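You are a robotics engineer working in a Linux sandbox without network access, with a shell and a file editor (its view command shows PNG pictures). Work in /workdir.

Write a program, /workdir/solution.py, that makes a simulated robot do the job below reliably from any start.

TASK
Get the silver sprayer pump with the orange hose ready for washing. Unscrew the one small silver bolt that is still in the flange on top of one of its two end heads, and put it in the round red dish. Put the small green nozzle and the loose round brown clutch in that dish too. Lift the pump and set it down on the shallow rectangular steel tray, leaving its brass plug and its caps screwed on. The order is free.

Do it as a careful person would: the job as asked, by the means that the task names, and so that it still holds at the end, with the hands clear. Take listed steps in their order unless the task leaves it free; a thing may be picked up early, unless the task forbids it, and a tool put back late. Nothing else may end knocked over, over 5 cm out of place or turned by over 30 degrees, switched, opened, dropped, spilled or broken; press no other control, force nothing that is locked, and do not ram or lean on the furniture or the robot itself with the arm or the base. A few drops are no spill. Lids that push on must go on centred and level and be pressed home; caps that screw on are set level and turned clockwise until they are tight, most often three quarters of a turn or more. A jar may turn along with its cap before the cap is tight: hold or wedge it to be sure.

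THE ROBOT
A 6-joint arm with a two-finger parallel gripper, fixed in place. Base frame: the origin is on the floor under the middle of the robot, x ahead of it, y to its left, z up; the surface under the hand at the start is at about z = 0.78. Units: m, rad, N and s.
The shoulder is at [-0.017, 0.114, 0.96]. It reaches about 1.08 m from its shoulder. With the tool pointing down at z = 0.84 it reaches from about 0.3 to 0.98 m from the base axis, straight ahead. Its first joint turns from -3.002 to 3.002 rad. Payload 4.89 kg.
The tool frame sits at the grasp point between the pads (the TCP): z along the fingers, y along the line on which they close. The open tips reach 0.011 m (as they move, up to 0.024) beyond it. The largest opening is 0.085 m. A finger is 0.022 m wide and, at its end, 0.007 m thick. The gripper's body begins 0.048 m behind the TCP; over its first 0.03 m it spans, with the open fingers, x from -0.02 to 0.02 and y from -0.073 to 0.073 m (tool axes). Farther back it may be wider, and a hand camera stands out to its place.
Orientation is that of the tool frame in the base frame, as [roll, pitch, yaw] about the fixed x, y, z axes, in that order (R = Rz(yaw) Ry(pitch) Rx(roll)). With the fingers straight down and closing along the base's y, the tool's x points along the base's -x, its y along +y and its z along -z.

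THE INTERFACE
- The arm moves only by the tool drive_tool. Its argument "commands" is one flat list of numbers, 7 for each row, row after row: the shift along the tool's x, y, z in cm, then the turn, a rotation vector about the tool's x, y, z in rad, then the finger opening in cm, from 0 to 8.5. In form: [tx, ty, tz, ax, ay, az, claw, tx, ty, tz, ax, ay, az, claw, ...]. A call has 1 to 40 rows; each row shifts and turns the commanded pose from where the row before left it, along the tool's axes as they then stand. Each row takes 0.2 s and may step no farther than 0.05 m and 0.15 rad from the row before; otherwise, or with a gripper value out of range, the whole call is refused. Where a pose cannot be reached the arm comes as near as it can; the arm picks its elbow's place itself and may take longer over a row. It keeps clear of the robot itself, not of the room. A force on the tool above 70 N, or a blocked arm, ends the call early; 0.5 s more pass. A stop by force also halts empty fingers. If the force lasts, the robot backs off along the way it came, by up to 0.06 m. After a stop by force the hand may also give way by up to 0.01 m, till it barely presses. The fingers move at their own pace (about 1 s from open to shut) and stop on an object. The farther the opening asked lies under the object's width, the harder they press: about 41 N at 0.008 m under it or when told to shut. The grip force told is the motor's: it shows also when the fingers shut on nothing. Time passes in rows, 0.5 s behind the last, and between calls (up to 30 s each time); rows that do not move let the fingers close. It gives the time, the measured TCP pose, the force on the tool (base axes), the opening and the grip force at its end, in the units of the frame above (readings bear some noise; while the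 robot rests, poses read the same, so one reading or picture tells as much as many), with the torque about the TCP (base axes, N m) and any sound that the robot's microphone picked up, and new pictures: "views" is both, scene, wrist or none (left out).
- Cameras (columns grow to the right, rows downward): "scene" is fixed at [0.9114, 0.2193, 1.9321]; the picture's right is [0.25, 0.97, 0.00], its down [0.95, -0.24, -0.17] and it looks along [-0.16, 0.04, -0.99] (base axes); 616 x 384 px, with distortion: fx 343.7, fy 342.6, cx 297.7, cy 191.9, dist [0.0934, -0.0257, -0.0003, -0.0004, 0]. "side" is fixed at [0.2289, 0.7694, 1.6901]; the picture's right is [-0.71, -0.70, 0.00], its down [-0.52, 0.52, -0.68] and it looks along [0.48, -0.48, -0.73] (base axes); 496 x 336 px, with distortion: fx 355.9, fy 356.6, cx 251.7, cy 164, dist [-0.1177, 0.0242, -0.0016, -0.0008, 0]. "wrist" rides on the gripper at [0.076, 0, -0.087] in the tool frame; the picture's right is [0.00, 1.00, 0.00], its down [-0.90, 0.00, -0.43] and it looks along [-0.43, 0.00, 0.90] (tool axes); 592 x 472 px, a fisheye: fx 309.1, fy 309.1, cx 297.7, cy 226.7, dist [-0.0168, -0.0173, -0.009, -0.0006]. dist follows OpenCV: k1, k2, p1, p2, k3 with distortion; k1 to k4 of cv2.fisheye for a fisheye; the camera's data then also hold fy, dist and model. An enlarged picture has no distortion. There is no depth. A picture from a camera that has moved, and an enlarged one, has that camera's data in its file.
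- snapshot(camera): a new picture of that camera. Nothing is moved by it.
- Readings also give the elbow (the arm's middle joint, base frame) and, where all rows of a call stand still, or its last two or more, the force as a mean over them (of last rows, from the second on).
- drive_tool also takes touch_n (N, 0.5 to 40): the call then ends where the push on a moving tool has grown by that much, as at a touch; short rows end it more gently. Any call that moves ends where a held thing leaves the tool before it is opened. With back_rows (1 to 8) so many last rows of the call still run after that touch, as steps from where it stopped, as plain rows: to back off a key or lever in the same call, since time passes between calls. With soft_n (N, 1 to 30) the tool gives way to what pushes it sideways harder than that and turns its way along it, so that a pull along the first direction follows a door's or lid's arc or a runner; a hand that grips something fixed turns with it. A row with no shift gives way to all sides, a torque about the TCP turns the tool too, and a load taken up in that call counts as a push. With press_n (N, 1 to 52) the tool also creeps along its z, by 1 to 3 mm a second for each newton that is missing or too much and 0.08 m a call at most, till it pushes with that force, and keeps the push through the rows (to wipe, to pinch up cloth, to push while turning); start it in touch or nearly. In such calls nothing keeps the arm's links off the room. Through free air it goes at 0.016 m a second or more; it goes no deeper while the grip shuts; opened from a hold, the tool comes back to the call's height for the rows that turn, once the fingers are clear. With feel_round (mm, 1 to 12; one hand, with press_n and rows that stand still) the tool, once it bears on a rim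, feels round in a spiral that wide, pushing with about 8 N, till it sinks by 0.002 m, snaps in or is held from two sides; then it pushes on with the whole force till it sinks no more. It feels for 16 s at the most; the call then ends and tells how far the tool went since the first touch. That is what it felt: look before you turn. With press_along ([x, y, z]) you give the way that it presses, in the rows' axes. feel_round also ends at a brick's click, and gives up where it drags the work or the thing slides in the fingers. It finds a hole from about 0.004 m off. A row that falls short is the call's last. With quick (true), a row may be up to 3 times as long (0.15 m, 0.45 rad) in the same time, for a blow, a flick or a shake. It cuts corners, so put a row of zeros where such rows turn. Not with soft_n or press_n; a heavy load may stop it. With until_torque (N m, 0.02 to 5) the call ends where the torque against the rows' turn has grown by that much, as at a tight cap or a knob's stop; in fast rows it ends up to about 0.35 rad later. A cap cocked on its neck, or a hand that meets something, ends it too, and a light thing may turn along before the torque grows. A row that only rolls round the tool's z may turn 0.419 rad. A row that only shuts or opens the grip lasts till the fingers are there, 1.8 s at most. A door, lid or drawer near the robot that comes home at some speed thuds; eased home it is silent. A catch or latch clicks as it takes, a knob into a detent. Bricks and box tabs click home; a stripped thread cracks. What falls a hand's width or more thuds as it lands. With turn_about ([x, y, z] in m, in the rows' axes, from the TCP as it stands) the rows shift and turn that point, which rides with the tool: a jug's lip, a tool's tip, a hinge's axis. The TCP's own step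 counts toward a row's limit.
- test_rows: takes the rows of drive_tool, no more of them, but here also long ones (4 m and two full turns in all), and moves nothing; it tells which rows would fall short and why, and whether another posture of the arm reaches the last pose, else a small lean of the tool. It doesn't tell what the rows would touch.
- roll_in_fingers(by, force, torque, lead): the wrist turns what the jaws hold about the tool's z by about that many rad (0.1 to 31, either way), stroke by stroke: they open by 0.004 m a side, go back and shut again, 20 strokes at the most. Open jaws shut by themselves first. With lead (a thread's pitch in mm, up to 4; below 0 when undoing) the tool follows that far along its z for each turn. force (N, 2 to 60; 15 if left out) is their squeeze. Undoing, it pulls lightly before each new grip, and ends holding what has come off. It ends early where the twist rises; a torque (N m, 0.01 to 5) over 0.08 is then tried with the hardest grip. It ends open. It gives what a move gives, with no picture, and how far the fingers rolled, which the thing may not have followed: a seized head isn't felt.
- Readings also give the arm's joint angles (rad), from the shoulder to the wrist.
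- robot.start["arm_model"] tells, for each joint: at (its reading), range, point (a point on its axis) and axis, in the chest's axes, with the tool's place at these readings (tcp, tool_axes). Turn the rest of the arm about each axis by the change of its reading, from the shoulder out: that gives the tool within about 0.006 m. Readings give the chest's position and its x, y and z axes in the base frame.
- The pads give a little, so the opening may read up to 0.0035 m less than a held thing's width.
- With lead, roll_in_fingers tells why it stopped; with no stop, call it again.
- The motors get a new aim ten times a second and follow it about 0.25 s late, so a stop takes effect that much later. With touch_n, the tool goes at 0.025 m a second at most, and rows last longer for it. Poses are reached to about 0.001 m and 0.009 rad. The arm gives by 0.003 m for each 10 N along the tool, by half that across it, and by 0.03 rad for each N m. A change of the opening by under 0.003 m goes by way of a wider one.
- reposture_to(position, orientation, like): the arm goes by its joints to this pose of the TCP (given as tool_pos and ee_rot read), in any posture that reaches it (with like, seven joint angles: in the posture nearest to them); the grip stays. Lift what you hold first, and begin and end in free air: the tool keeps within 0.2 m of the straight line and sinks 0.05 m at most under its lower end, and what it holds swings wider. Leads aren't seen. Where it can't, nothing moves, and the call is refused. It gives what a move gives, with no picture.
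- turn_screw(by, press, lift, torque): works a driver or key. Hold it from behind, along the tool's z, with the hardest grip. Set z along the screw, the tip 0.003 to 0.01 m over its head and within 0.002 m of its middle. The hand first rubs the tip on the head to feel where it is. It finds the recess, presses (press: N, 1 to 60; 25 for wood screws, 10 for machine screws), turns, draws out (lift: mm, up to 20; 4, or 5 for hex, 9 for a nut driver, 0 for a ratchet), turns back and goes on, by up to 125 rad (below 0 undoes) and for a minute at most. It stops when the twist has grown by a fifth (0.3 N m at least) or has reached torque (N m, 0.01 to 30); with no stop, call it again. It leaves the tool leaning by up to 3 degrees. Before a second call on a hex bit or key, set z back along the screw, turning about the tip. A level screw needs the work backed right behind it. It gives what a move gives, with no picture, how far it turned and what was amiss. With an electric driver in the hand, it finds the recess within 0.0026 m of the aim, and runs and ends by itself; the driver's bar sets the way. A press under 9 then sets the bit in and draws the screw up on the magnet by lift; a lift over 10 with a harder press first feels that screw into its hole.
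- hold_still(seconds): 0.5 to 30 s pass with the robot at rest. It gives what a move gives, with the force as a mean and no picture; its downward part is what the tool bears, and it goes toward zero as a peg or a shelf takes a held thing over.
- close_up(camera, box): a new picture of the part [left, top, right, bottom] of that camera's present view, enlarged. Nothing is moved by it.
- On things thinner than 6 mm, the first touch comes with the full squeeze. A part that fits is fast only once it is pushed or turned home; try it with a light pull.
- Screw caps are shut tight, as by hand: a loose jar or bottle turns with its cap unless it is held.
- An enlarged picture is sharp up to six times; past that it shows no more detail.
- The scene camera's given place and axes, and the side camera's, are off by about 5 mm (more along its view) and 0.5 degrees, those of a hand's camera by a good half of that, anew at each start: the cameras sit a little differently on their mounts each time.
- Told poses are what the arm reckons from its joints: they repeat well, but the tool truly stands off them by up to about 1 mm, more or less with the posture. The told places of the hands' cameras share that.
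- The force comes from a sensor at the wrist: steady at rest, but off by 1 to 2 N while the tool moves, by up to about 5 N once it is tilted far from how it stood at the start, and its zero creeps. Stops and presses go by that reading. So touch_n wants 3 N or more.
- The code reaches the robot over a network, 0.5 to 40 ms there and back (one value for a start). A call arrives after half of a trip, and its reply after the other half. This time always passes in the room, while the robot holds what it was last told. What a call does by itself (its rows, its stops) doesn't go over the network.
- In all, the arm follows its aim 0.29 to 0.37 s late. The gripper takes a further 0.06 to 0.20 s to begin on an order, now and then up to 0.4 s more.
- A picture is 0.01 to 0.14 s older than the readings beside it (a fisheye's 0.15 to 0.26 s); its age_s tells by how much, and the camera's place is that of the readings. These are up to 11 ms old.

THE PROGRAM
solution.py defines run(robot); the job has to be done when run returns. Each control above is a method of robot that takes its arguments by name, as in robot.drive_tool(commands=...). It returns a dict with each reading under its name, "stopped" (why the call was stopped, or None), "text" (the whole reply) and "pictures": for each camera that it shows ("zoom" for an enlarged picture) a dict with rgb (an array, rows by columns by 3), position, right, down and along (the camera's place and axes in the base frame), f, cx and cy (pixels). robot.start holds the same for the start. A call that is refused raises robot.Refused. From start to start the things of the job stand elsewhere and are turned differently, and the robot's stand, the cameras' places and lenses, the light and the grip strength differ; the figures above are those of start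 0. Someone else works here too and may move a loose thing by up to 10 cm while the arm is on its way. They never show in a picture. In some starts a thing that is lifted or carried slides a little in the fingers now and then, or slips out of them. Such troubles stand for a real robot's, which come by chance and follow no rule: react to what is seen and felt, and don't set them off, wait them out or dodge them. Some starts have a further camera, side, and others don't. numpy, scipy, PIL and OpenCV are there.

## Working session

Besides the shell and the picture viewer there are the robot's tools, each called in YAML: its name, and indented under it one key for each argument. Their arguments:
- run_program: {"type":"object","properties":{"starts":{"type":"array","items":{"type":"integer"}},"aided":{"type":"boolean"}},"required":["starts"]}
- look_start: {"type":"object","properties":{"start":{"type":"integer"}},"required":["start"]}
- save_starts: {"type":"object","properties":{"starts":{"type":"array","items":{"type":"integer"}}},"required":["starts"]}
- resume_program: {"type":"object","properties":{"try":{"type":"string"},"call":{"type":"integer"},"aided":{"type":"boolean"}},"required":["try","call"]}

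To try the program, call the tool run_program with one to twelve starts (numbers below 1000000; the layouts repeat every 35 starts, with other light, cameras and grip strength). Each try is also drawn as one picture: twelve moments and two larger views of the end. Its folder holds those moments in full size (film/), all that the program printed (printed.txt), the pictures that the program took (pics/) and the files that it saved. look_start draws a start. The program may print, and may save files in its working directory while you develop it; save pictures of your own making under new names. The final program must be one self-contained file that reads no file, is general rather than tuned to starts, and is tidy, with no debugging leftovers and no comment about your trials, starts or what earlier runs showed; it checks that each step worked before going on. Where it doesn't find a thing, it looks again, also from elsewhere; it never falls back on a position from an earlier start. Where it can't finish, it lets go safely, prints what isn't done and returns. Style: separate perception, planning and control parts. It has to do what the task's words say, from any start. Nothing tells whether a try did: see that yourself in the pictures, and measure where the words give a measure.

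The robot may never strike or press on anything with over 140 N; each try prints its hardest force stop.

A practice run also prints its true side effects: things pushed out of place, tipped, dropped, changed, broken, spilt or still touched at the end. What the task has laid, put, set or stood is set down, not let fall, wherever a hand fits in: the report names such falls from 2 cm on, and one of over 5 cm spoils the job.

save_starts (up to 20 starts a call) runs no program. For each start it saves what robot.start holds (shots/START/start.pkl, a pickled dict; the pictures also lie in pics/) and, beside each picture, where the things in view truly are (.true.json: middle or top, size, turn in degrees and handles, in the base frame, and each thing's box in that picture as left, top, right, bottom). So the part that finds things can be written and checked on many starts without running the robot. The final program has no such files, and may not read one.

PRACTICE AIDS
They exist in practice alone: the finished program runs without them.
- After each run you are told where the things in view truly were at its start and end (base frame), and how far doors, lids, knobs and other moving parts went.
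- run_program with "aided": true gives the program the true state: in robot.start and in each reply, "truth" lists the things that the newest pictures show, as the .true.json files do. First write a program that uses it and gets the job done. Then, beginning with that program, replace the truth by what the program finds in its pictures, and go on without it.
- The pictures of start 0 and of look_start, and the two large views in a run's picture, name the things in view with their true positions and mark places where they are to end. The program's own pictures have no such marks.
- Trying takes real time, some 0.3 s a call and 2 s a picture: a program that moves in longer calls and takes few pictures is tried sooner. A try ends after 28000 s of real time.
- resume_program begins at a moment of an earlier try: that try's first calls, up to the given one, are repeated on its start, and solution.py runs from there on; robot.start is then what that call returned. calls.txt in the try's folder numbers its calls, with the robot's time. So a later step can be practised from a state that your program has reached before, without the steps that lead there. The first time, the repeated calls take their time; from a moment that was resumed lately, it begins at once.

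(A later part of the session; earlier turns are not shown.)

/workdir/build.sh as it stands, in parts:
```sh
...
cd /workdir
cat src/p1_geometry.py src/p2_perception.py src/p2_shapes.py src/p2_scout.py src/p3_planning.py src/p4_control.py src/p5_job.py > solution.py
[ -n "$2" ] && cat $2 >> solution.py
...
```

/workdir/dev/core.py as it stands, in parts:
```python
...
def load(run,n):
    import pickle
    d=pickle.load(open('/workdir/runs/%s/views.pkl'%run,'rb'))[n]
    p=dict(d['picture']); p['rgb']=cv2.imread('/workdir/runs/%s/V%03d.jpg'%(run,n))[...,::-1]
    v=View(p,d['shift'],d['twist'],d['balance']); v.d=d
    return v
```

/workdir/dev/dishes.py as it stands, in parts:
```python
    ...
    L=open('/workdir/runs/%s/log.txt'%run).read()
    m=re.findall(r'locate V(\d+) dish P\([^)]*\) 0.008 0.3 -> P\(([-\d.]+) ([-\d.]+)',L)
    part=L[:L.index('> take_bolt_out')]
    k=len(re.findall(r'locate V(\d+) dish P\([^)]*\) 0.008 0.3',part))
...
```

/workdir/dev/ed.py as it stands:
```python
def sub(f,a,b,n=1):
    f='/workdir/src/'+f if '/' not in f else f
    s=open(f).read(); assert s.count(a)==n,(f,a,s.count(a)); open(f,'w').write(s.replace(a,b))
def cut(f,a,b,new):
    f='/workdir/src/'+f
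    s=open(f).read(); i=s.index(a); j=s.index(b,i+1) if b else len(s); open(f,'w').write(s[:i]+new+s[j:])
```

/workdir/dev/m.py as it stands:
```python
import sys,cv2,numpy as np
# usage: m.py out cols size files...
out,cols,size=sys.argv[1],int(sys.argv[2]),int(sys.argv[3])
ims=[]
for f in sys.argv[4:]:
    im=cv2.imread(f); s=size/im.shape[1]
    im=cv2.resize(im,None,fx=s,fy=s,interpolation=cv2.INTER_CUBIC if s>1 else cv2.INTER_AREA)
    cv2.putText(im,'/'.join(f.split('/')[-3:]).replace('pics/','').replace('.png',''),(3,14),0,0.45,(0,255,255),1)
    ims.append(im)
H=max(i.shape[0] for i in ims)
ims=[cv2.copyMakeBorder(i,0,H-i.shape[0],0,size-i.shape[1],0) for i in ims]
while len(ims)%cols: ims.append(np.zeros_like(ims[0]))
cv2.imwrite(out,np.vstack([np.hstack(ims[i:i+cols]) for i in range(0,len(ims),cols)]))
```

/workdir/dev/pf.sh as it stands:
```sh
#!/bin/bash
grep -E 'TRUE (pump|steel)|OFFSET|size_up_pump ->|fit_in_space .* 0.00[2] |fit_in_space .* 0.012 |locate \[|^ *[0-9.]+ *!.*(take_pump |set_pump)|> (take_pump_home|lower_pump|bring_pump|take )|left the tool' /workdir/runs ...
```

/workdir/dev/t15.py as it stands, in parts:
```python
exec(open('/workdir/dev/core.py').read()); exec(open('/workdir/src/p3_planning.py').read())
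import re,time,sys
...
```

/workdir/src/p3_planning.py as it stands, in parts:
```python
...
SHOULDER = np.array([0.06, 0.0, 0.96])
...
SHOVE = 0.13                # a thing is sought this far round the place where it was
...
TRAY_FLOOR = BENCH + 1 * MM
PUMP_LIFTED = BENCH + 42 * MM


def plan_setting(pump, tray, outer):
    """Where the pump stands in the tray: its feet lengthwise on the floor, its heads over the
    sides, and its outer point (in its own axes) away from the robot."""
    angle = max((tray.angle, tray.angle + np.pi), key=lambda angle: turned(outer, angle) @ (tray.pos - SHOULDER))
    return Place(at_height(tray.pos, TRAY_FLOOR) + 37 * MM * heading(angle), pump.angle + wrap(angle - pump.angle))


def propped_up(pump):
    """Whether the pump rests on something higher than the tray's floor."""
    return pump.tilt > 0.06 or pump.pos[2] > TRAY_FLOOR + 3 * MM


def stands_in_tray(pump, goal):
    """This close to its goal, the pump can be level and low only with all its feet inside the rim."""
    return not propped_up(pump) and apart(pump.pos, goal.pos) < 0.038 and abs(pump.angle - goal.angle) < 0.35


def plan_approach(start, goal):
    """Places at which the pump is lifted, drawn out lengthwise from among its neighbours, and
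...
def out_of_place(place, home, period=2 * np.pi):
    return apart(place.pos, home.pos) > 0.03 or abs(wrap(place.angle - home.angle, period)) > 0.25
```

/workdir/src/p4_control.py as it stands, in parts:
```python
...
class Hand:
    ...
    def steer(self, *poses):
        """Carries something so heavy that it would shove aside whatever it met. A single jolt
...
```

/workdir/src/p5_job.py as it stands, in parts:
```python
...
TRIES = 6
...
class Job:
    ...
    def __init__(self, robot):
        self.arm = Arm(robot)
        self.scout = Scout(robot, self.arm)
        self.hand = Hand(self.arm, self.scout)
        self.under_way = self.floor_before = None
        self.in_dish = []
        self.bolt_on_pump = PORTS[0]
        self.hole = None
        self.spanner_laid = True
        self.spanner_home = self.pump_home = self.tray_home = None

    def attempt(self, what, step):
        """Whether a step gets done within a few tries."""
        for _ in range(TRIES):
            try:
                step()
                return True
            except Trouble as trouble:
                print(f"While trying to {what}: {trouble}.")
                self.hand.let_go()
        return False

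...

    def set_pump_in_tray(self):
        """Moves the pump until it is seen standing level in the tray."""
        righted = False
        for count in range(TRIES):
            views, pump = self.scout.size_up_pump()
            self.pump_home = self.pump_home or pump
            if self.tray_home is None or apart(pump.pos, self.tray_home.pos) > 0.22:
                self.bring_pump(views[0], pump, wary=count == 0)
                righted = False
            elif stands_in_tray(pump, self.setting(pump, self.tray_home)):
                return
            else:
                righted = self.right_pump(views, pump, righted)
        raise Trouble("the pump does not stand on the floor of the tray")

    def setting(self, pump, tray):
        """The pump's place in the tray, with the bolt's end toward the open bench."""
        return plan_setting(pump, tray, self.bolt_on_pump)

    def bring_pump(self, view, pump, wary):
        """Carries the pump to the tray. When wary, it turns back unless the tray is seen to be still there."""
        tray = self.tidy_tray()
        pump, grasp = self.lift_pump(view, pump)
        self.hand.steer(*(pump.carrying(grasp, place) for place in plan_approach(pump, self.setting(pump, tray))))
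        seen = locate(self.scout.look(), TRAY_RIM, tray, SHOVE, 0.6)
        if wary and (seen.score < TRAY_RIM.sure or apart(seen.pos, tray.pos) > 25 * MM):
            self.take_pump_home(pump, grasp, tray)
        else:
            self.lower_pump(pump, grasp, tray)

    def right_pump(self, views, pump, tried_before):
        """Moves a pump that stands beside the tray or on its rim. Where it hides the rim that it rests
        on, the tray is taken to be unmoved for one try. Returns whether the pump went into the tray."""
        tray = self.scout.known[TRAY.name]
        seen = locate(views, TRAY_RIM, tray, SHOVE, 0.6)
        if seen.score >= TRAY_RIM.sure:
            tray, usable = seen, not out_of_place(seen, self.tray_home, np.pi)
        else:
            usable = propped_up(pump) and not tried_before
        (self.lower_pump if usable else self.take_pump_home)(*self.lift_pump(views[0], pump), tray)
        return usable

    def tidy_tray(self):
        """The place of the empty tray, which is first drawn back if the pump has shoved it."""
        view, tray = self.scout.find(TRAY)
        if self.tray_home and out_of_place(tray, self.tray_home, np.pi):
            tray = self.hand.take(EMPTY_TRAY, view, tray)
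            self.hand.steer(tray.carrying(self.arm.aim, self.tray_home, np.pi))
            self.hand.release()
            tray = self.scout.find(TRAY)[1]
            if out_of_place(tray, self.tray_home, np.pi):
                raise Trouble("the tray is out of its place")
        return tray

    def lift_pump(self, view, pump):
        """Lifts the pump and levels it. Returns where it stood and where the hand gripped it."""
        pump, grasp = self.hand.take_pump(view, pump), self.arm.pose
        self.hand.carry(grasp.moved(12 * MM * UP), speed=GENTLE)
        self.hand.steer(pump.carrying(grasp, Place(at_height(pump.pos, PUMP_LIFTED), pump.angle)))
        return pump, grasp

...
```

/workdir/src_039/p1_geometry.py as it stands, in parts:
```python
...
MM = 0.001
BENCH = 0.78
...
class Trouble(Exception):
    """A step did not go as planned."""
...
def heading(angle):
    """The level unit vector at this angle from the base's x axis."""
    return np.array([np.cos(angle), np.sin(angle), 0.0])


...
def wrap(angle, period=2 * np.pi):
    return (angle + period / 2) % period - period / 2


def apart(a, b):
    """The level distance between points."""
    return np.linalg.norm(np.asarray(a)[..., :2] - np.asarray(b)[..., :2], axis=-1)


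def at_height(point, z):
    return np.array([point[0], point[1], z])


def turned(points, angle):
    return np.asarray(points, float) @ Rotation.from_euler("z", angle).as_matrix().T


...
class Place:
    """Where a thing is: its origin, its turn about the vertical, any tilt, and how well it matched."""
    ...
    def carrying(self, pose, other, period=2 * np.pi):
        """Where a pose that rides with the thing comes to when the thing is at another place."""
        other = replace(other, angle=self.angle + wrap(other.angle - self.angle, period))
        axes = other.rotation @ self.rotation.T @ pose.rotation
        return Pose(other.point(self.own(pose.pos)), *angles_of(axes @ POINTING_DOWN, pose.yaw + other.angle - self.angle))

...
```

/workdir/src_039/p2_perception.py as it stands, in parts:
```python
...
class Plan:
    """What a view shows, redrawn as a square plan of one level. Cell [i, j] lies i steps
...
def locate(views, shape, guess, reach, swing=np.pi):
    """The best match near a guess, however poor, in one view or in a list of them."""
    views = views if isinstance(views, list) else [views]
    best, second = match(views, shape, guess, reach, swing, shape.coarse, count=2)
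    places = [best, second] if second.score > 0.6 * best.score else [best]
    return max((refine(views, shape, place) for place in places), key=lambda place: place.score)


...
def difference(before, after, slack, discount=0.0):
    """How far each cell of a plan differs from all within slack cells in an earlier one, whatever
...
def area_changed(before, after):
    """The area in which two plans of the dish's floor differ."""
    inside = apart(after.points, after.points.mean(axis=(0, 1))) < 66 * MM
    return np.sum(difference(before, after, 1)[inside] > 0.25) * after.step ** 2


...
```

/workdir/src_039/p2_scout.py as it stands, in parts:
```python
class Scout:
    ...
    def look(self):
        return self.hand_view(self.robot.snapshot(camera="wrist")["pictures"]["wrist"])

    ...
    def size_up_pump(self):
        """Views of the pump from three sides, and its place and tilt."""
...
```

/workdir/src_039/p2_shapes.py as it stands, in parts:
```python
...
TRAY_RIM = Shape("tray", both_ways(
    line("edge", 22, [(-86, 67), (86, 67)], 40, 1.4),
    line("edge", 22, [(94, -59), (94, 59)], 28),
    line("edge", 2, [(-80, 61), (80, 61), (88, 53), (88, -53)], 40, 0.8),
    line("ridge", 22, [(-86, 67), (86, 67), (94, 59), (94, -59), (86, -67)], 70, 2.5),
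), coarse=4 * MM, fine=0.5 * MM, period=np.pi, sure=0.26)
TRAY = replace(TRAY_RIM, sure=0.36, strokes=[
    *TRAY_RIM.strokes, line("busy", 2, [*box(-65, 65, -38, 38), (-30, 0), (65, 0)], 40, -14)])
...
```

View /workdir/v/a.png

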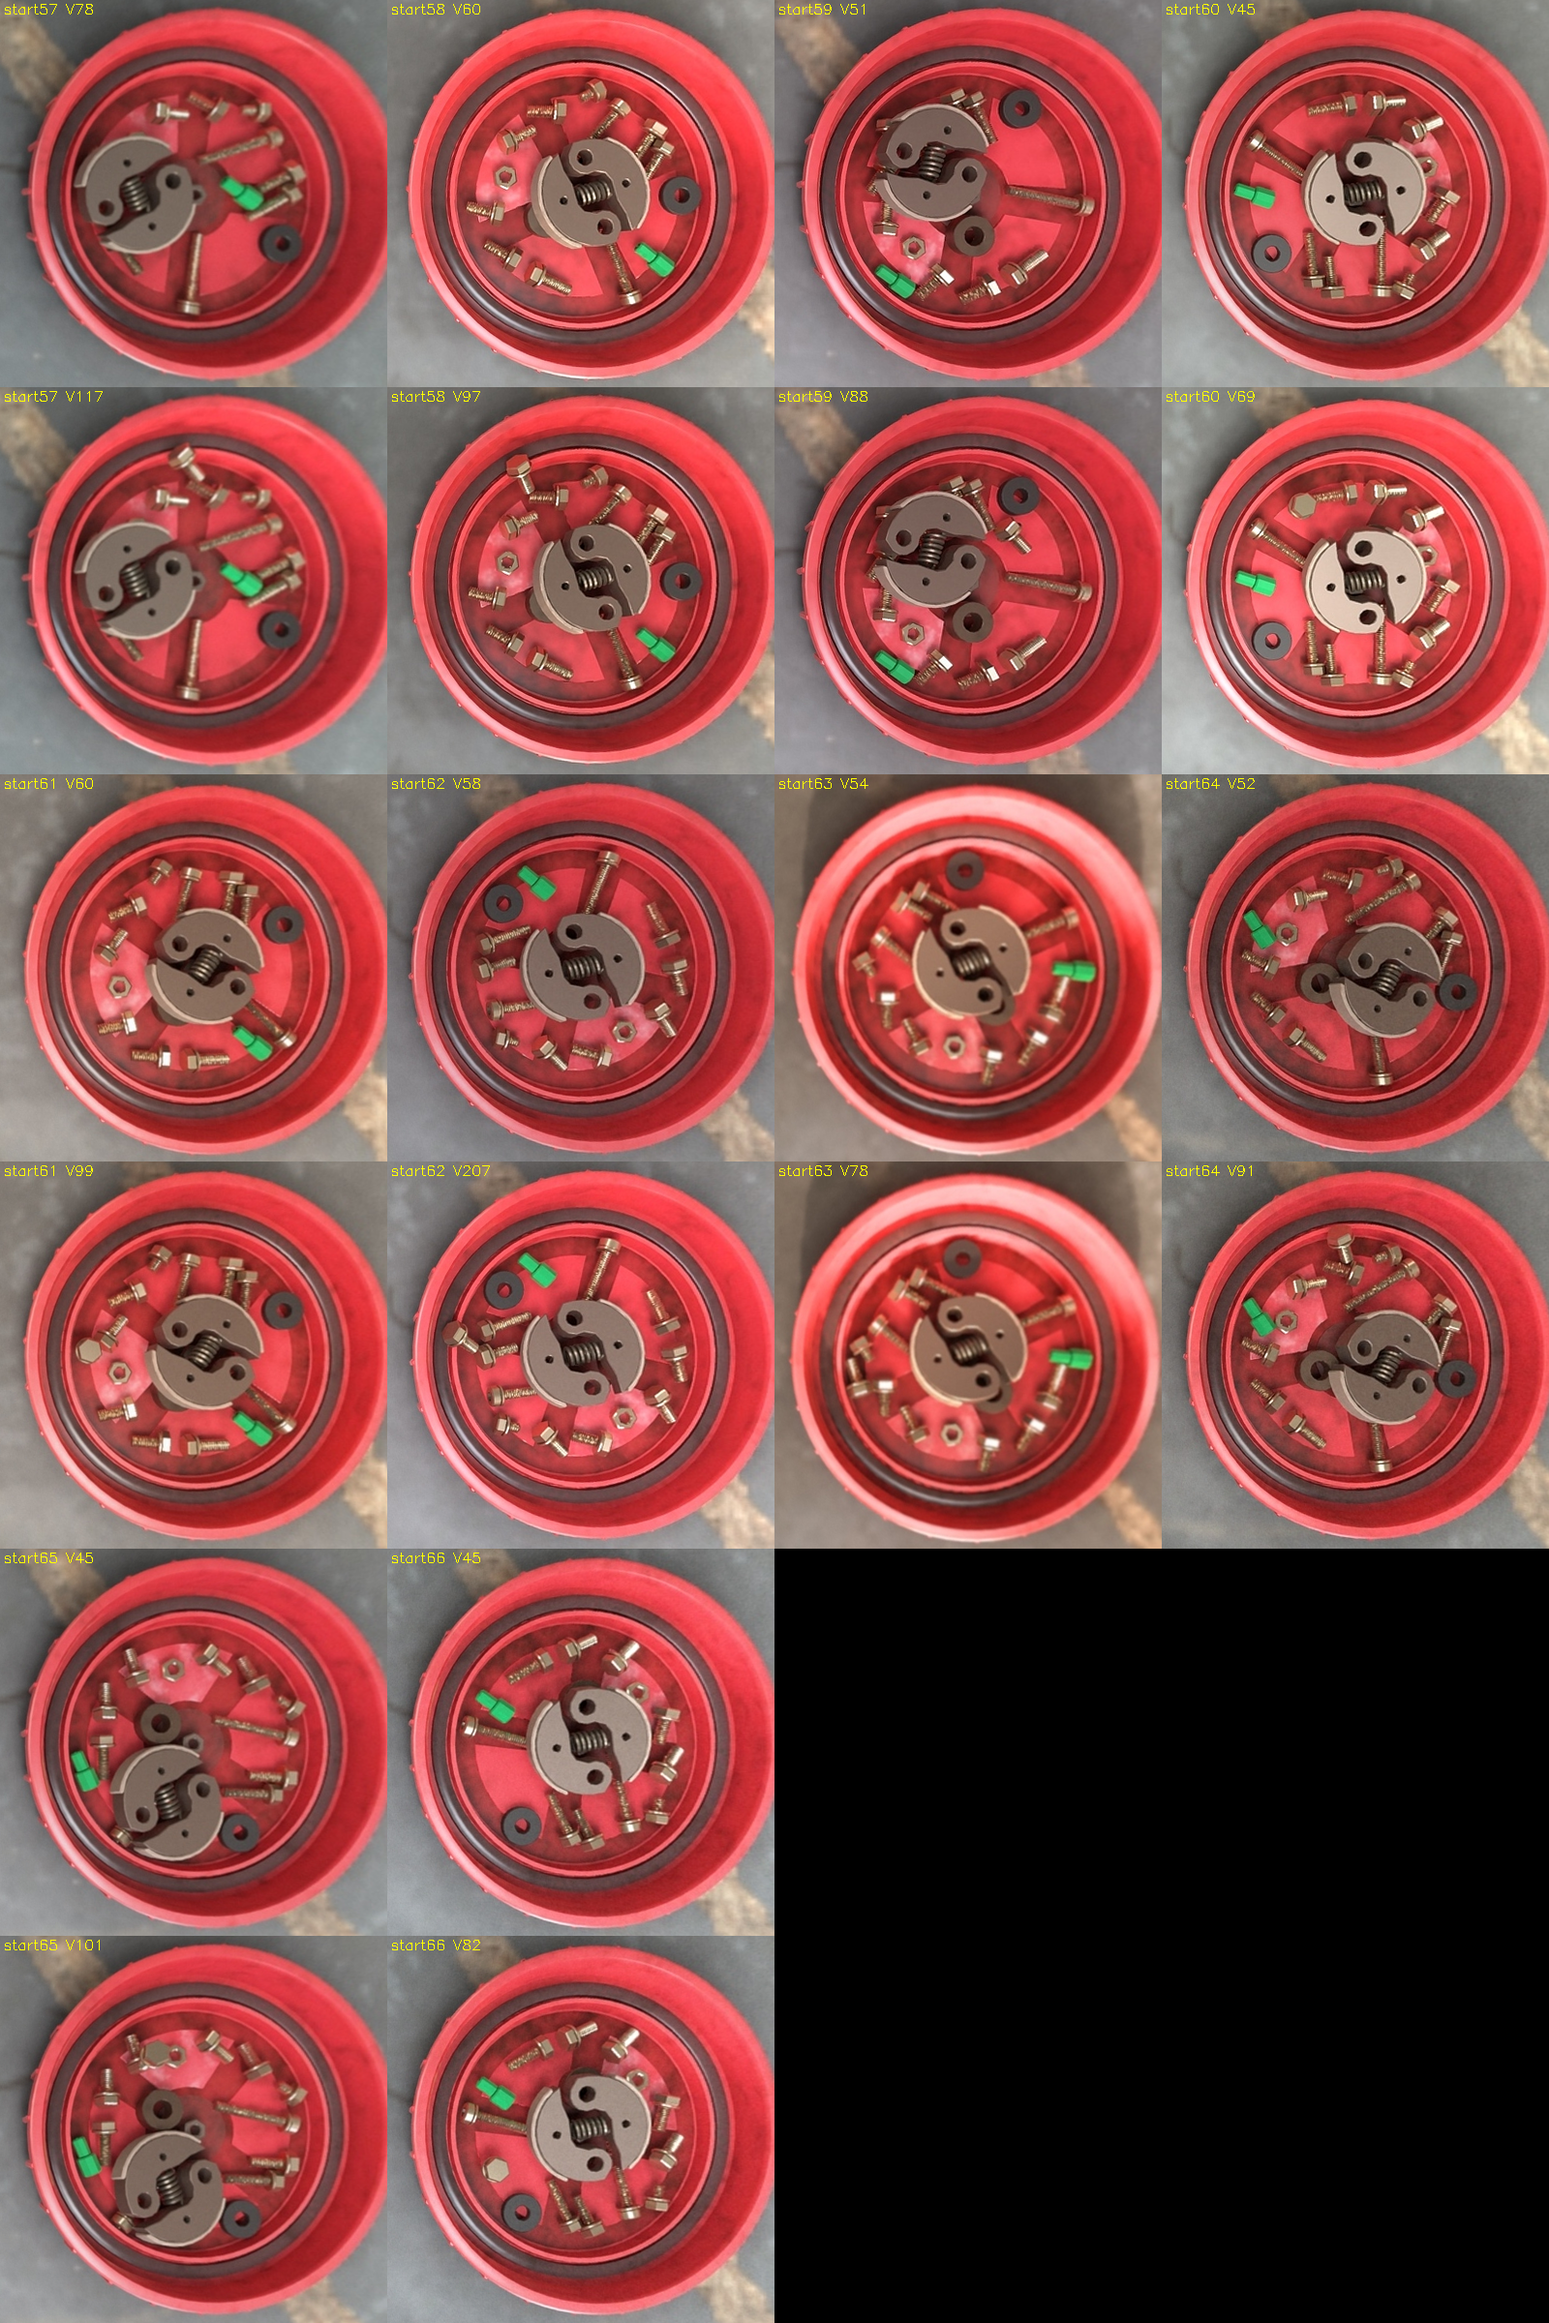

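```bash
cd /workdir && for s in 57 58; do echo == $s; dev/pf.sh 040_start$s | grep -v 'fit 0.02'; done; for s in 59 61; do echo == $s; grep -m1 -B14 -A22 'have missed the clutch' runs/040_start$s/log.txt | grep -v 'release\|let_go' | cut -c1-150 | grep 'locate\|take\|w[0-9]\.' ; done; echo == 62;  dev/pf.sh 040_start62 | grep -v 'fit 0.02'
```

```text
== 57
 37.9 > take clutch V12 P(646.0 320.7 780.0 a1.8 s0.76)
 79.2 > take nozzle V22 P(644.4 359.1 780.0 a21.6 s0.88)
 139.3 SIZE V31 P(804.5 479.0 780.6 a8.3 l0.2 r0.1 s0.45)] 
 139.3 > bring_pump
 168.2 fit 0.002 -> P(803.9 479.2 780.3 a8.0 l-0.5 r-0.2 s0.48) 
 203.9 > take_pump_home
 253.5 SIZE V44 P(804.3 479.5 780.1 a8.4 l0.0 r0.7 s0.45)] 
 253.5 > bring_pump
 267.6 fit 0.002 -> P(803.8 479.0 780.4 a8.0 l-0.6 r-0.2 s0.48) 
 303.2 > lower_pump
 345.3 SIZE V53 P(447.3 271.1 787.1 a89.9 l2.2 r0.6 s0.46)] 
 345.3 tray [V53 V54 V55] -> P(450.5 126.5 780.0 a90.2 s0.12) 
 356.9 fit 0.002 -> P(448.3 271.3 787.6 a89.9 l2.3 r0.2 s0.47) 
 375.0 > lower_pump
 410.6 SIZE V59 P(447.9 269.4 786.8 a89.8 l2.1 r0.6 s0.45)] 
 410.6 tray [V59 V60 V61] -> P(449.2 125.0 780.0 a89.1 s0.11) 
 422.0 fit 0.002 -> P(448.6 269.7 787.6 a89.9 l2.1 r0.3 s0.46) 
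 440.4 > take_pump_home
 497.7 SIZE V65 P(806.9 479.7 780.0 a8.0 l-0.1 r0.6 s0.45)] 
 497.7 > bring_pump
 509.2 fit 0.002 -> P(806.5 479.3 780.4 a7.7 l-0.9 r-0.2 s0.48) 
 544.8 > lower_pump
 587.3 SIZE V74 P(449.3 261.5 780.8 a89.3 l-1.2 r0.5 s0.44)] 
 667.1 > take 10 mm spanner V97 P(726.4 267.0 780.0 a-92.0 s0.80)
1051.8 SIZE V122 P(450.1 260.9 780.0 a89.0 l-1.4 r0.5 s0.45)] 
== 58
 36.4 > take clutch V12 P(646.4 371.8 780.0 a2.3 s0.74)
 75.4 > take nozzle V22 P(644.4 410.4 780.0 a21.6 s0.89)
 134.1 SIZE V31 P(803.9 531.2 781.0 a8.4 l0.3 r0.8 s0.46)] 
 134.1 > bring_pump
 151.6 fit 0.002 -> P(803.2 530.3 781.2 a8.0 l-0.1 r-0.0 s0.51) 
 186.4 > take_pump_home
 237.1 SIZE V41 P(805.1 532.1 780.9 a8.5 l0.2 r0.3 s0.46)] 
 237.1 > bring_pump
 248.1 fit 0.002 -> P(804.1 532.1 781.1 a8.2 l-0.3 r-0.2 s0.52) 
 285.2 > lower_pump
 325.2 SIZE V50 P(450.2 306.5 786.4 a89.2 l-6.6 r0.1 s0.44)] 
 325.2 tray [V50 V51 V52] -> P(436.8 268.0 780.0 a101.5 s0.10) 
 335.6 fit 0.002 -> P(450.6 305.7 787.0 a89.5 l-7.5 r0.3 s0.49) 
 353.2 > lower_pump
 387.6 SIZE V56 P(449.8 315.8 781.6 a89.4 l-1.4 r0.2 s0.46)] 
 458.0 > take 10 mm spanner V77 P(726.6 318.6 780.0 a-92.2 s0.82)
 842.8 SIZE V102 P(449.3 315.4 779.9 a89.1 l-1.3 r0.4 s0.47)] 
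== 59
  35.9    locate V12 clutch P(645.7 319.9 780.0 a1.4 s0.65) 0.13 -> P(646.1 320.7 780.0 a1.4 s0.71) 
  35.9    locate V13 clutch P(646.1 320.7 780.0 a1.4 s0.71) 0.008 0.3 -> P(646.1 321.1 780.0 a1.4 s0.75) 
  35.9   > take  clutch V12 P(646.1 321.1 780.0 a1.4 s0.75)
  38.6    locate V15 clutch P(646.1 321.1 780.0 a1.4 s0.75) 0.008 0.3 -> P(645.7 320.7 780.0 a1.8 s0.71) 
  46.0    . #32 rows 3  -> [645.3 320.9 803.6] F[-2.1  0.   7. ] Mz -0.01 w0.0 g23 
  48.4   ! take Trouble('the fingers have missed the clutch')
  48.4   . #33 rows 3  -> [645.2 320.9 804. ] F[-1.   0.4  1.4] Mz -0.01 w8.0 g0 
  50.7   . #34 rows 6  -> [646.1 321.2 831.5] F[-0.2  0.6  0.1] Mz -0.01 w8.0 g0 
  52.5  . #35 rows 5  -> [645.2 320.9 999.9] F[ 0.2  0.  -0.3] Mz -0.03 w8.0 g0 
  54.1   . #36 rows 15  -> [998.5  20.9 999.9] F[-0.3  0.3  1. ] Mz -0.02 w8.0 g0 
  57.8   locate V16 dish P(1036.5 21.0 780.0 a0.0 s0.77) 0.13 -> P(1036.5 21.0 780.0 a0.0 s0.77) 
  57.8   locate V17 dish P(1036.5 21.0 780.0 a0.0 s0.77) 0.008 0.3 -> P(1037.5 21.0 780.0 a0.0 s0.78) 
  57.8    . #39 rows 15  -> [660.  329.1 999.9] F[ 0.  -0.3  0.5] Mz -0.02 w8.0 g0 
  61.7    locate V18 clutch P(646.1 321.1 780.0 a1.4 s0.75) 0.13 -> P(592.5 296.7 780.0 a-5.1 s0.77) 
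  61.7    . #41 rows 4  -> [606.2 304.5 999.9] F[0.2 0.7 0.4] Mz 0.01 w8.0 g0 
  63.3    locate V19 clutch P(592.5 296.7 780.0 a-5.1 s0.77) 0.13 -> P(592.9 296.7 780.0 a-5.1 s0.73) 
  63.3    locate V20 clutch P(592.9 296.7 780.0 a-5.1 s0.73) 0.008 0.3 -> P(592.9 297.5 780.0 a-4.1 s0.78) 
  63.3   > take  clutch V19 P(592.9 297.5 780.0 a-4.1 s0.78)
== 61
  37.0    locate V12 clutch P(644.7 321.0 780.0 a0.0 s0.60) 0.13 -> P(645.5 321.8 780.0 a1.4 s0.70) 
  37.0    locate V13 clutch P(645.5 321.8 780.0 a1.4 s0.70) 0.008 0.3 -> P(645.5 322.2 780.0 a1.8 s0.74) 
  37.0   > take  clutch V12 P(645.5 322.2 780.0 a1.8 s0.74)
  41.2    locate V15 clutch P(645.5 322.2 780.0 a1.8 s0.74) 0.008 0.3 -> P(646.3 321.4 780.0 a-0.5 s0.82) 
  48.5    . #32 rows 3  -> [645.9 321.  804.3] F[-1.3 -0.5  7.4] Mz -0.01 w0.0 g21 
  50.7   ! take Trouble('the fingers have missed the clutch')
  50.7   . #33 rows 3  -> [645.8 321.  804.7] F[-0.2 -0.3  1.2] Mz 0.00 w8.0 g0 
  52.8   . #34 rows 6  -> [646.6 321.7 832.2] F[-0.6 -0.2 -0.6] Mz 0.00 w8.0 g0 
  54.6  . #35 rows 5  -> [ 645.6  321.3 1000.6] F[-0.5  0.3  0.2] Mz 0.00 w8.0 g0 
  56.2   . #36 rows 15  -> [968.   21.2 999.5] F[-0.2 -0.2 -0.1] Mz 0.02 w8.0 g0 
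  59.9   locate V16 dish P(980.2 21.8 780.0 a0.0 s0.78) 0.13 -> P(979.2 21.2 780.0 a0.0 s0.74) 
  59.9   locate V17 dish P(979.2 21.2 780.0 a0.0 s0.74) 0.008 0.3 -> P(979.8 21.2 780.0 a0.0 s0.78) 
  59.9    . #39 rows 15  -> [659.3 329.6 999.8] F[ 0.1 -0.9  0. ] Mz 0.00 w8.0 g0 
  63.7    locate V18 clutch P(645.5 322.2 780.0 a1.8 s0.74) 0.13 -> P(678.3 248.6 780.0 a-4.6 s0.71) 
  63.7    . #41 rows 5  -> [ 692.9  253.9 1000.1] F[-0.2 -0.2  0.2] Mz 0.02 w8.0 g0 
  65.5    locate V19 clutch P(678.3 248.6 780.0 a-4.6 s0.71) 0.13 -> P(679.1 248.2 780.0 a-4.6 s0.70) 
  65.5    locate V20 clutch P(679.1 248.2 780.0 a-4.6 s0.70) 0.008 0.3 -> P(679.1 248.6 780.0 a-4.6 s0.76) 
  65.5   > take  clutch V19 P(679.1 248.6 780.0 a-4.6 s0.76)
== 62
 35.8 > take clutch V12 P(645.8 321.3 780.0 a2.8 s0.75)
 75.3 > take nozzle V22 P(643.7 359.8 780.0 a22.3 s0.88)
 135.6 SIZE V31 P(803.4 480.4 780.2 a8.2 l-0.1 r0.8 s0.44)] 
 135.6 > bring_pump
 148.5 fit 0.002 -> P(803.4 479.8 780.7 a8.0 l-0.5 r-0.0 s0.50) 
 165.5 ! set_pump_in_tray Slipped('what the fingers held has slipped out')
 194.6 SIZE V39 P(799.1 479.7 780.5 a7.3 l-0.0 r0.8 s0.45)] 
 194.6 > bring_pump
 207.7 fit 0.002 -> P(798.7 478.7 780.8 a7.1 l-0.4 r-0.0 s0.49) 
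 243.1 > lower_pump
 286.1 SIZE V48 P(447.9 273.3 786.5 a89.8 l1.4 r-0.6 s0.44)] 
 286.1 tray [V48 V49 V50] -> P(449.2 150.1 780.0 a90.2 s0.14) 
 296.6 fit 0.002 -> P(447.3 274.5 788.3 a89.6 l2.3 r-0.1 s0.54) 
 315.0 > lower_pump
 349.5 SIZE V54 P(448.2 266.5 781.8 a90.1 l-0.4 r0.1 s0.44)] 
 422.6 > take 10 mm spanner V75 P(726.0 267.6 780.0 a-92.0 s0.83)
 441.2 . #228 rows 8 -> [728.4 324.9 903.3] F[ 0.1 0. -1.1] Mz 0.03 w6.4 g0 LEFT
 513.7 > take 10 mm spanner V97 P(752.3 270.1 780.0 a-72.7 s0.78)
 533.1 . #279 rows 8 -> [735.2 325.5 909.6] F[ 0.5 0.9 -1.2] Mz 0.00 w5.8 g0 LEFT
 607.2 > take 10 mm spanner V119 P(753.3 268.5 780.0 a-71.8 s0.76)
 627.3 . #330 rows 8 -> [735.9 323.5 853.7] F[0. 0. 0.9] Mz 0.03 w6.4 g0 LEFT
 703.0 > take 10 mm spanner V141 P(752.5 268.3 780.0 a-71.3 s0.80)
 725.8 . #387 rows 22 -> [648.1 292.2 883.2] F[ 0.7 0.6 -0.2] Mz 0.01 w6.4 g0 LEFT
 802.8 > take 10 mm spanner V165 P(589.7 360.8 780.0 a167.6 s0.80)
 820.9 . #437 rows 4 -> [646.1 349.8 807.9] F[ 0.5 0.6 -0.3] Mz 0.00 w6.1 g0 LEFT
 895.6 > take 10 mm spanner V187 P(589.8 361.2 780.0 a168.0 s0.79)
1277.2 SIZE V212 P(448.3 266.6 779.3 a91.0 l-0.7 r-0.3 s0.45)] 
```

```bash
cd /workdir && for r in runs/040_start* runs/039_start*; do echo -n "${r:5} "; grep -E 'locate V[0-9]+ tray .* 0.13 0.6' $r/log.txt | sed 's/.*locate \(V[0-9]*\) tray P(\([0-9.]* [0-9.]*\).*-> P(\([0-9.]* [0-9.]*\) 780.0 \(.*\)).*/\1 \2 > \3 \4 |/' | tr '\n' ' '; echo; done; python3 dev/m.py v/a.png 3 520 runs/040_start57/V041.jpg runs/040_start58/V038.jpg runs/040_start60/V038.jpg 2>&1 | tail -1; cat dev/core.py | head -50
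```

```text
040_start57 V41 449.4 229.2 > 450.0 227.5 a91.4 s0.24 | V50 449.1 229.8 > 450.0 226.6 a91.0 s0.28 | V71 449.5 229.5 > 450.5 226.8 a91.0 s0.25 | 
040_start58 V38 450.3 280.2 > 584.6 302.4 a90.1 s0.25 | V47 450.2 280.2 > 583.8 307.4 a90.6 s0.30 | 
040_start59 V44 449.5 229.5 > 449.3 242.5 a90.8 s0.36 | 
040_start60 V38 450.3 179.9 > 449.3 178.4 a-89.7 s0.33 | 
040_start61 V53 448.8 231.1 > 449.9 230.4 a-89.8 s0.35 | 
040_start62 V45 449.1 229.5 > 448.4 228.7 a90.0 s0.33 | 
040_start63 V38 449.5 179.7 > 450.2 190.4 a90.9 s0.24 | V47 449.8 179.5 > 450.5 190.1 a90.6 s0.26 | 
040_start64 V45 449.5 228.9 > 450.1 233.7 a90.5 s0.36 | 
040_start65 V38 449.1 279.7 > 450.1 293.0 a-89.5 s0.30 | 
040_start66 V38 449.6 229.4 > 450.2 241.4 a91.0 s0.28 | 
039_start42 V56 449.7 180.0 > 450.2 178.5 a90.7 s0.32 | 
039_start49 V38 450.0 228.8 > 450.0 228.1 a90.0 s0.35 | 
039_start54 V41 450.4 229.9 > 450.4 229.3 a-89.6 s0.33 | 
039_start56 V51 449.6 230.0 > 449.6 234.0 a90.6 s0.31 | 
exec(open('/workdir/src/p1_geometry.py').read())
exec(open('/workdir/dev/dump.py').read())
exec(open('/workdir/src/p2_perception.py').read())
exec(open('/workdir/src/p2_shapes.py').read())
def grid(view,place,z,rx,ry,res,step=10):
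    xs=np.arange(rx[0],rx[1],res);ys=np.arange(ry[1],ry[0],-res)
    X,Y=np.meshgrid(xs,ys); P=place.point(np.stack([X*MM,Y*MM,0*X],-1).reshape(-1,3)); P[:,2]=z
    uv=view.project(P).reshape(*X.shape,2).astype(np.float32)
    im=cv2.remap(view.rgb[...,::-1].copy(),uv,None,cv2.INTER_CUBIC)
    if step:
        o=im.copy()
        for g in np.arange(np.ceil(rx[0]/step),rx[1]/step):
            x=int(round((g*step-rx[0])/res)); cv2.line(o,(x,0),(x,len(ys)),(0,255,255) if g%5==0 else (255,200,0),1); cv2.putText(im,'%d'%round(g*step),(x-10,26),0,0.35,(0,255,255),1)
        for g in np.arange(np.ceil(ry[0]/step),ry[1]/step):
            y=int(round((ry[1]-g*step)/res)); cv2.line(o,(0,y),(len(xs),y),(0,255,255) if g%5==0 else (255,200,0),1); cv2.putText(im,'%d'%round(g*step),(0,y+4),0,0.35,(0,255,255),1)
        im=cv2.addWeighted(im,0.78,o,0.22,0)
    return im
def overlay(view,shape,place,scale=1,im=None):
    im=cv2.resize(view.rgb[...,::-1],None,fx=scale,fy=scale,interpolation=cv2.INTER_CUBIC) if im is None else im
    for s in shape.strokes:
        P=at_height(place.pos,0)+turned(s.points,place.angle); P[:,2]+=place.pos[2]
        for u in (view.project(P)+0.5)*scale-0.5: cv2.circle(im,(int(round(u[0]*8)),int(round(u[1]*8))),8,(0,255,0) if s.layer=='edge' else (255,0,255) if s.weight>0 else (255,128,0),-1,cv2.LINE_AA,3)
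    return im
def C(pic,n): return np.array(pic['truth'][n]['centre'])
def pump_true(d):
    dy=round((C(d['hover'],'sprayer pump')[1]-0.525)/0.05)*0.05
    return Place(np.array([0.805,0.5305+dy,BENCH]),0.14)
def calibrated():
    X=pickle.load(open('/workdir/dev/cal.pkl','rb')); D=data(); out={}
    for (s,d),q in zip(D.items(),X):
        R=lambda k:Rotation.from_euler('xyz',d[k.split('_')[0]]['tool'][1]).as_matrix()
        V={k:View(d[k],R(k)@(q[3:6]+[0,0,-2.2])*MM,R(k)@q[6:9]*0.001,View(d[k.split('_')[0]]).balance) for k in d}
        out[s]=(V,Place(pump_true(d).pos+np.array([q[0],q[1],0])*MM,0.14),d)
    return out
def tune(shape,cases,step=0.5*MM,n=6,dzs=(-4,-2,-1,0,1,2,4),blur=1*MM):
    for si,st in enumerate(shape.strokes):
        best=[]
        c=st.points.mean(0); rad=apart(st.points,c).max(); m=int(rad/step)+n+4
        for dz in dzs:
            tot=0;per=[]
            for v,P in cases:
                cen=P.point(c+[0,0,dz*MM]); pl=Plan(v,cen,m,step,blur)
                g=np.stack(np.meshgrid(np.arange(-n,n+1),np.arange(-n,n+1),0,indexing='ij'),-1)[:,:,0]*step
                pts=turned((st.points-c)[:,None,None]+g,P.angle)/step+m
                dirs=np.rint((st.across+P.angle)/np.pi*DIRECTIONS).astype(int)%DIRECTIONS
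                sc=np.mean([cv2.remap(pl.layer(int(k) if st.layer=='edge' else st.layer),p[...,1].astype(np.float32),p[...,0].astype(np.float32),1) for p,k in zip(pts,dirs)],0)
                tot=tot+sc*np.sign(st.weight)
                per.append(sc[n,n])
            tot/=len(cases); i,j=np.unravel_index(np.argmax(tot-0.002*np.hypot(g[...,0],g[...,1])/MM),tot.shape)
            best.append((tot[i,j],dz,(i-n)*step/MM,(j-n)*step/MM))
```

```bash
cd /workdir && cat runs/0[234]*_start*/printed.txt | grep -E "no longer|missed|not under|moved|met something" | sed 's/^While trying to //' | sort | uniq -c | sort -rn | head -20; grep -lE "nozzle is no longer|missed the nozzle|pump is no longer|not under the hand|spanner is no longer|missed the 10" runs/0[234]*_start*/printed.txt
```

```text
      5 put the clutch in the dish: the fingers have missed the clutch.
      3 unscrew the bolt and put it in the dish: the fingers have missed the bolt.
      3 put the nozzle in the dish: the fingers have missed the nozzle.
      2 set the pump in the tray: the fingers have missed the pump.
      2 put the clutch in the dish: the clutch is no longer where it was.
      1 pump: the pump has met something on its way.
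      1     arm.move(low.moved(35 * MM * UP), speed=SLOW, settle=3); say("lift"); scout.look()
runs/029_start1/printed.txt
runs/034_start9/printed.txt
runs/035_start43/printed.txt
```

View /workdir/v/a.png

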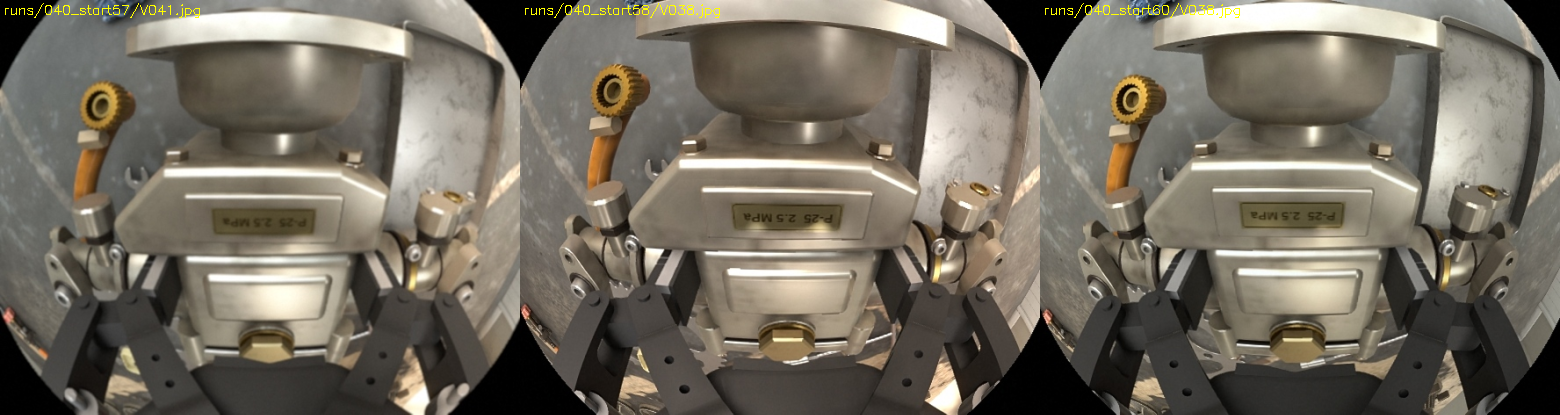

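```bash
cd /workdir && cat > dev/t18.py <<'E'
import re,glob
exec(open('/workdir/dev/core.py').read())
rng=np.random.default_rng(0); pos=[];neg=[]
for f in sorted(glob.glob('/workdir/runs/040*/log.txt')+glob.glob('/workdir/runs/039*/log.txt')):
    run=f.split('/')[3]
    for n,x,y,a in re.findall(r'locate V(\d+) tray P\(([\d.]+) ([\d.]+) 780.0 a([-\d.]+) s[\d.]+\) 0.13 0.6',open(f).read()):
        v=load(run,int(n)); P=Place(np.array([float(x),float(y),780])*MM,np.radians(float(a)))
        pos.append(locate(v,TRAY_RIM,P,5*MM,0.05).score)
        for k in range(4):
            neg.append(locate(v,TRAY_RIM,replace(P,pos=P.pos+rng.uniform(.04,.1)*heading(rng.uniform(0,6.3)),angle=P.angle+rng.uniform(-.1,.1)),5*MM,0.05).score)
print(np.round(sorted(pos),2)); print(np.round(sorted(neg)[::-1][:25],2), len(neg))
E
python3 dev/t18.py; cat > dev/t19.py <<'E'
import re,glob
exec(open('/workdir/dev/core.py').read())
def area(b,a,th,slack=1):
    inside=apart(a.points,a.points.mean(axis=(0,1)))<66*MM
    return np.sum(difference(b,a,slack)[inside]>th)
def redder(b,a):
    inside=apart(a.points,a.points.mean(axis=(0,1)))<66*MM
    f=lambda p: np.log((p.rgb[...,0]+20)/(p.rgb[...,1]+20))
    d=cv2.erode(f(b),np.ones((3,3)))-f(a); d-=np.median(f(b)-f(a))
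    return cv2.GaussianBlur(d.clip(0),(0,0),2.5)[inside].max()
for f in sorted(glob.glob('/workdir/runs/040*/log.txt')+glob.glob('/workdir/runs/035*/log.txt')):
    run=f.split('/')[3]; L=open(f).read()
    if '> take_bolt_out' not in L: continue
    m=re.findall(r'locate V(\d+) dish P\([^)]*\) 0.008 0.3 -> P\(([-\d.]+) ([-\d.]+)',L)
    k=len(re.findall(r'locate V(\d+) dish P\([^)]*\) 0.008 0.3',L[:L.index('> take_bolt_out')]))
    P=[Plan(load(run,int(n)),np.array([float(x),float(y),786])*MM,80,1*MM) for n,x,y in m[k-2:]]
    ins=apart(P[0].points,P[0].points.mean(axis=(0,1)))<66*MM
    print(run,' '.join('%.2f/%.2f'%(difference(P[1],p,1)[ins].max(),redder(P[1],p)) for p in [P[0]]+P[2:]))
E
python3 dev/t19.py
```

```text
[0.2  0.23 0.24 0.24 0.25 0.27 0.27 0.28 0.31 0.32 0.33 0.33 0.33 0.33
 0.35 0.35 0.36 0.4 ]
[0.27 0.27 0.23 0.22 0.2  0.19 0.19 0.18 0.18 0.18 0.17 0.17 0.13 0.12
 0.12 0.12 0.11 0.11 0.1  0.1  0.09 0.09 0.08 0.08 0.08] 72
035_start40 0.03/0.01 0.02/0.01 0.03/0.01 0.06/0.01 0.02/0.01 0.03/0.01 0.03/0.02 0.03/0.01
035_start41 0.02/0.01 0.24/0.17 0.56/0.59
035_start42 0.06/0.02 0.11/0.05 0.38/0.35
035_start43 0.02/0.01 0.52/0.43
035_start45 0.03/0.01 0.47/0.52
035_start46 0.47/0.65 0.46/0.39
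035_start47 0.04/0.03 0.67/0.64
035_start49 0.07/0.06 0.04/0.03 0.05/0.04 0.07/0.05 0.07/0.05 0.06/0.05 0.04/0.01 0.08/0.06
035_start50 0.04/0.02 0.02/0.01 0.40/0.76
035_start54 0.04/0.01 0.09/0.01 0.06/0.01 0.79/0.68
035_start56 0.04/0.01 0.02/0.01 0.08/0.04 0.44/0.59
040_start57 0.03/0.01 0.61/0.72
040_start58 0.04/0.01 0.52/0.55
040_start59 0.04/0.03 0.56/0.68
040_start60 0.04/0.01 0.40/0.72
040_start61 0.03/0.01 0.52/0.53
040_start62 0.02/0.02 0.05/0.05 0.04/0.05 0.05/0.03 0.03/0.02 0.04/0.02 0.53/0.53
040_start63 0.03/0.01 0.63/0.52
040_start64 0.04/0.00 0.68/0.58
040_start65 0.03/0.01 0.34/0.37 0.36/0.38 0.36/0.38
040_start66 0.02/0.01 0.50/0.69
```

```bash
cd /workdir && python3 - <<'E'
exec(open('/workdir/dev/ed.py').read())
sub('p2_perception.py','difference(before, after, 1)[inside] > 0.25','difference(before, after, 1)[inside] > 0.19')
cut('p3_planning.py','def plan_setting','def propped_up','''def plan_setting(pump, tray, outer, offset):
    """Where the pump stands in the tray: its feet lengthwise on the floor, its heads over the sides,
    its origin ahead of the tray's by an offset, and its outer point (in its own axes) away from the robot."""
    angle = max((tray.angle, tray.angle + np.pi), key=lambda angle: turned(outer, angle) @ (tray.pos - SHOULDER))
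    return Place(at_height(tray.pos, TRAY_FLOOR) + offset * heading(angle), pump.angle + wrap(angle - pump.angle))


''')
sub('p3_planning.py','''PUMP_LIFTED = BENCH + 42 * MM
''','''PUMP_LIFTED = BENCH + 42 * MM
PUMP_OFFSET = 37 * MM       # the pump fits between the tray's ends within about 3 mm of this
''')
sub('p5_job.py','''        self.spanner_laid = True
''','''        self.spanner_laid = True
        self.pump_offset = PUMP_OFFSET
''')
cut('p5_job.py','    def set_pump_in_tray','    def tidy_tray','''    def set_pump_in_tray(self):
        """Moves the pump until it is seen standing level in the tray."""
        corrections = 0
        for count in range(2 * TRIES):
            views, pump = self.scout.size_up_pump()
            self.pump_home = self.pump_home or pump
            if self.tray_home is None or apart(pump.pos, self.tray_home.pos) > 0.22:
                self.bring_pump(views[0], pump, wary=count == 0)
                corrections = 0
            elif stands_in_tray(pump, self.setting(pump, self.tray_home)):
                return
            else:
                self.right_pump(views, pump, trusting=corrections < 3)
                corrections += 1
        raise Trouble("the pump does not stand on the floor of the tray")

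    def setting(self, pump, tray):
        """The pump's place in the tray, with the bolt's end toward the open bench."""
        return plan_setting(pump, tray, self.bolt_on_pump, self.pump_offset)

    def bring_pump(self, view, pump, wary):
        """Carries the pump to the tray. When wary, it turns back unless the tray is seen to be still there."""
        tray = self.tidy_tray()
        pump, grasp = self.lift_pump(view, pump)
        self.hand.steer(*(pump.carrying(grasp, place) for place in plan_approach(pump, self.setting(pump, tray))))
        gone = wary and locate(self.scout.look(), TRAY_RIM, tray, 5 * MM, 0.05).score < 0.6 * TRAY_RIM.sure
        (self.take_pump_home if gone else self.lower_pump)(pump, grasp, tray)

    def right_pump(self, views, pump, trusting):
        """Moves a pump that stands beside the tray or on its rim, aiming a little away from the end that
        is propped up. Where it hides the rim that it rests on, the tray may be trusted to be unmoved."""
        tray = self.scout.known[TRAY.name]
        seen = locate(views, TRAY_RIM, tray, SHOVE, 0.6)
        if seen.score >= TRAY_RIM.sure:
            tray, usable = seen, not out_of_place(seen, self.tray_home, np.pi)
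        else:
            usable = trusting and propped_up(pump)
        lifted = self.lift_pump(views[0], pump)
        if apart(pump.pos, self.setting(pump, tray).pos) < 15 * MM:
            self.pump_offset -= np.clip(0.06 * pump.lean, -1.2 * MM, 2.4 * MM)
        (self.lower_pump if usable else self.take_pump_home)(*lifted, tray)

''')
E
./build.sh dev
```

```text
(no output)
```

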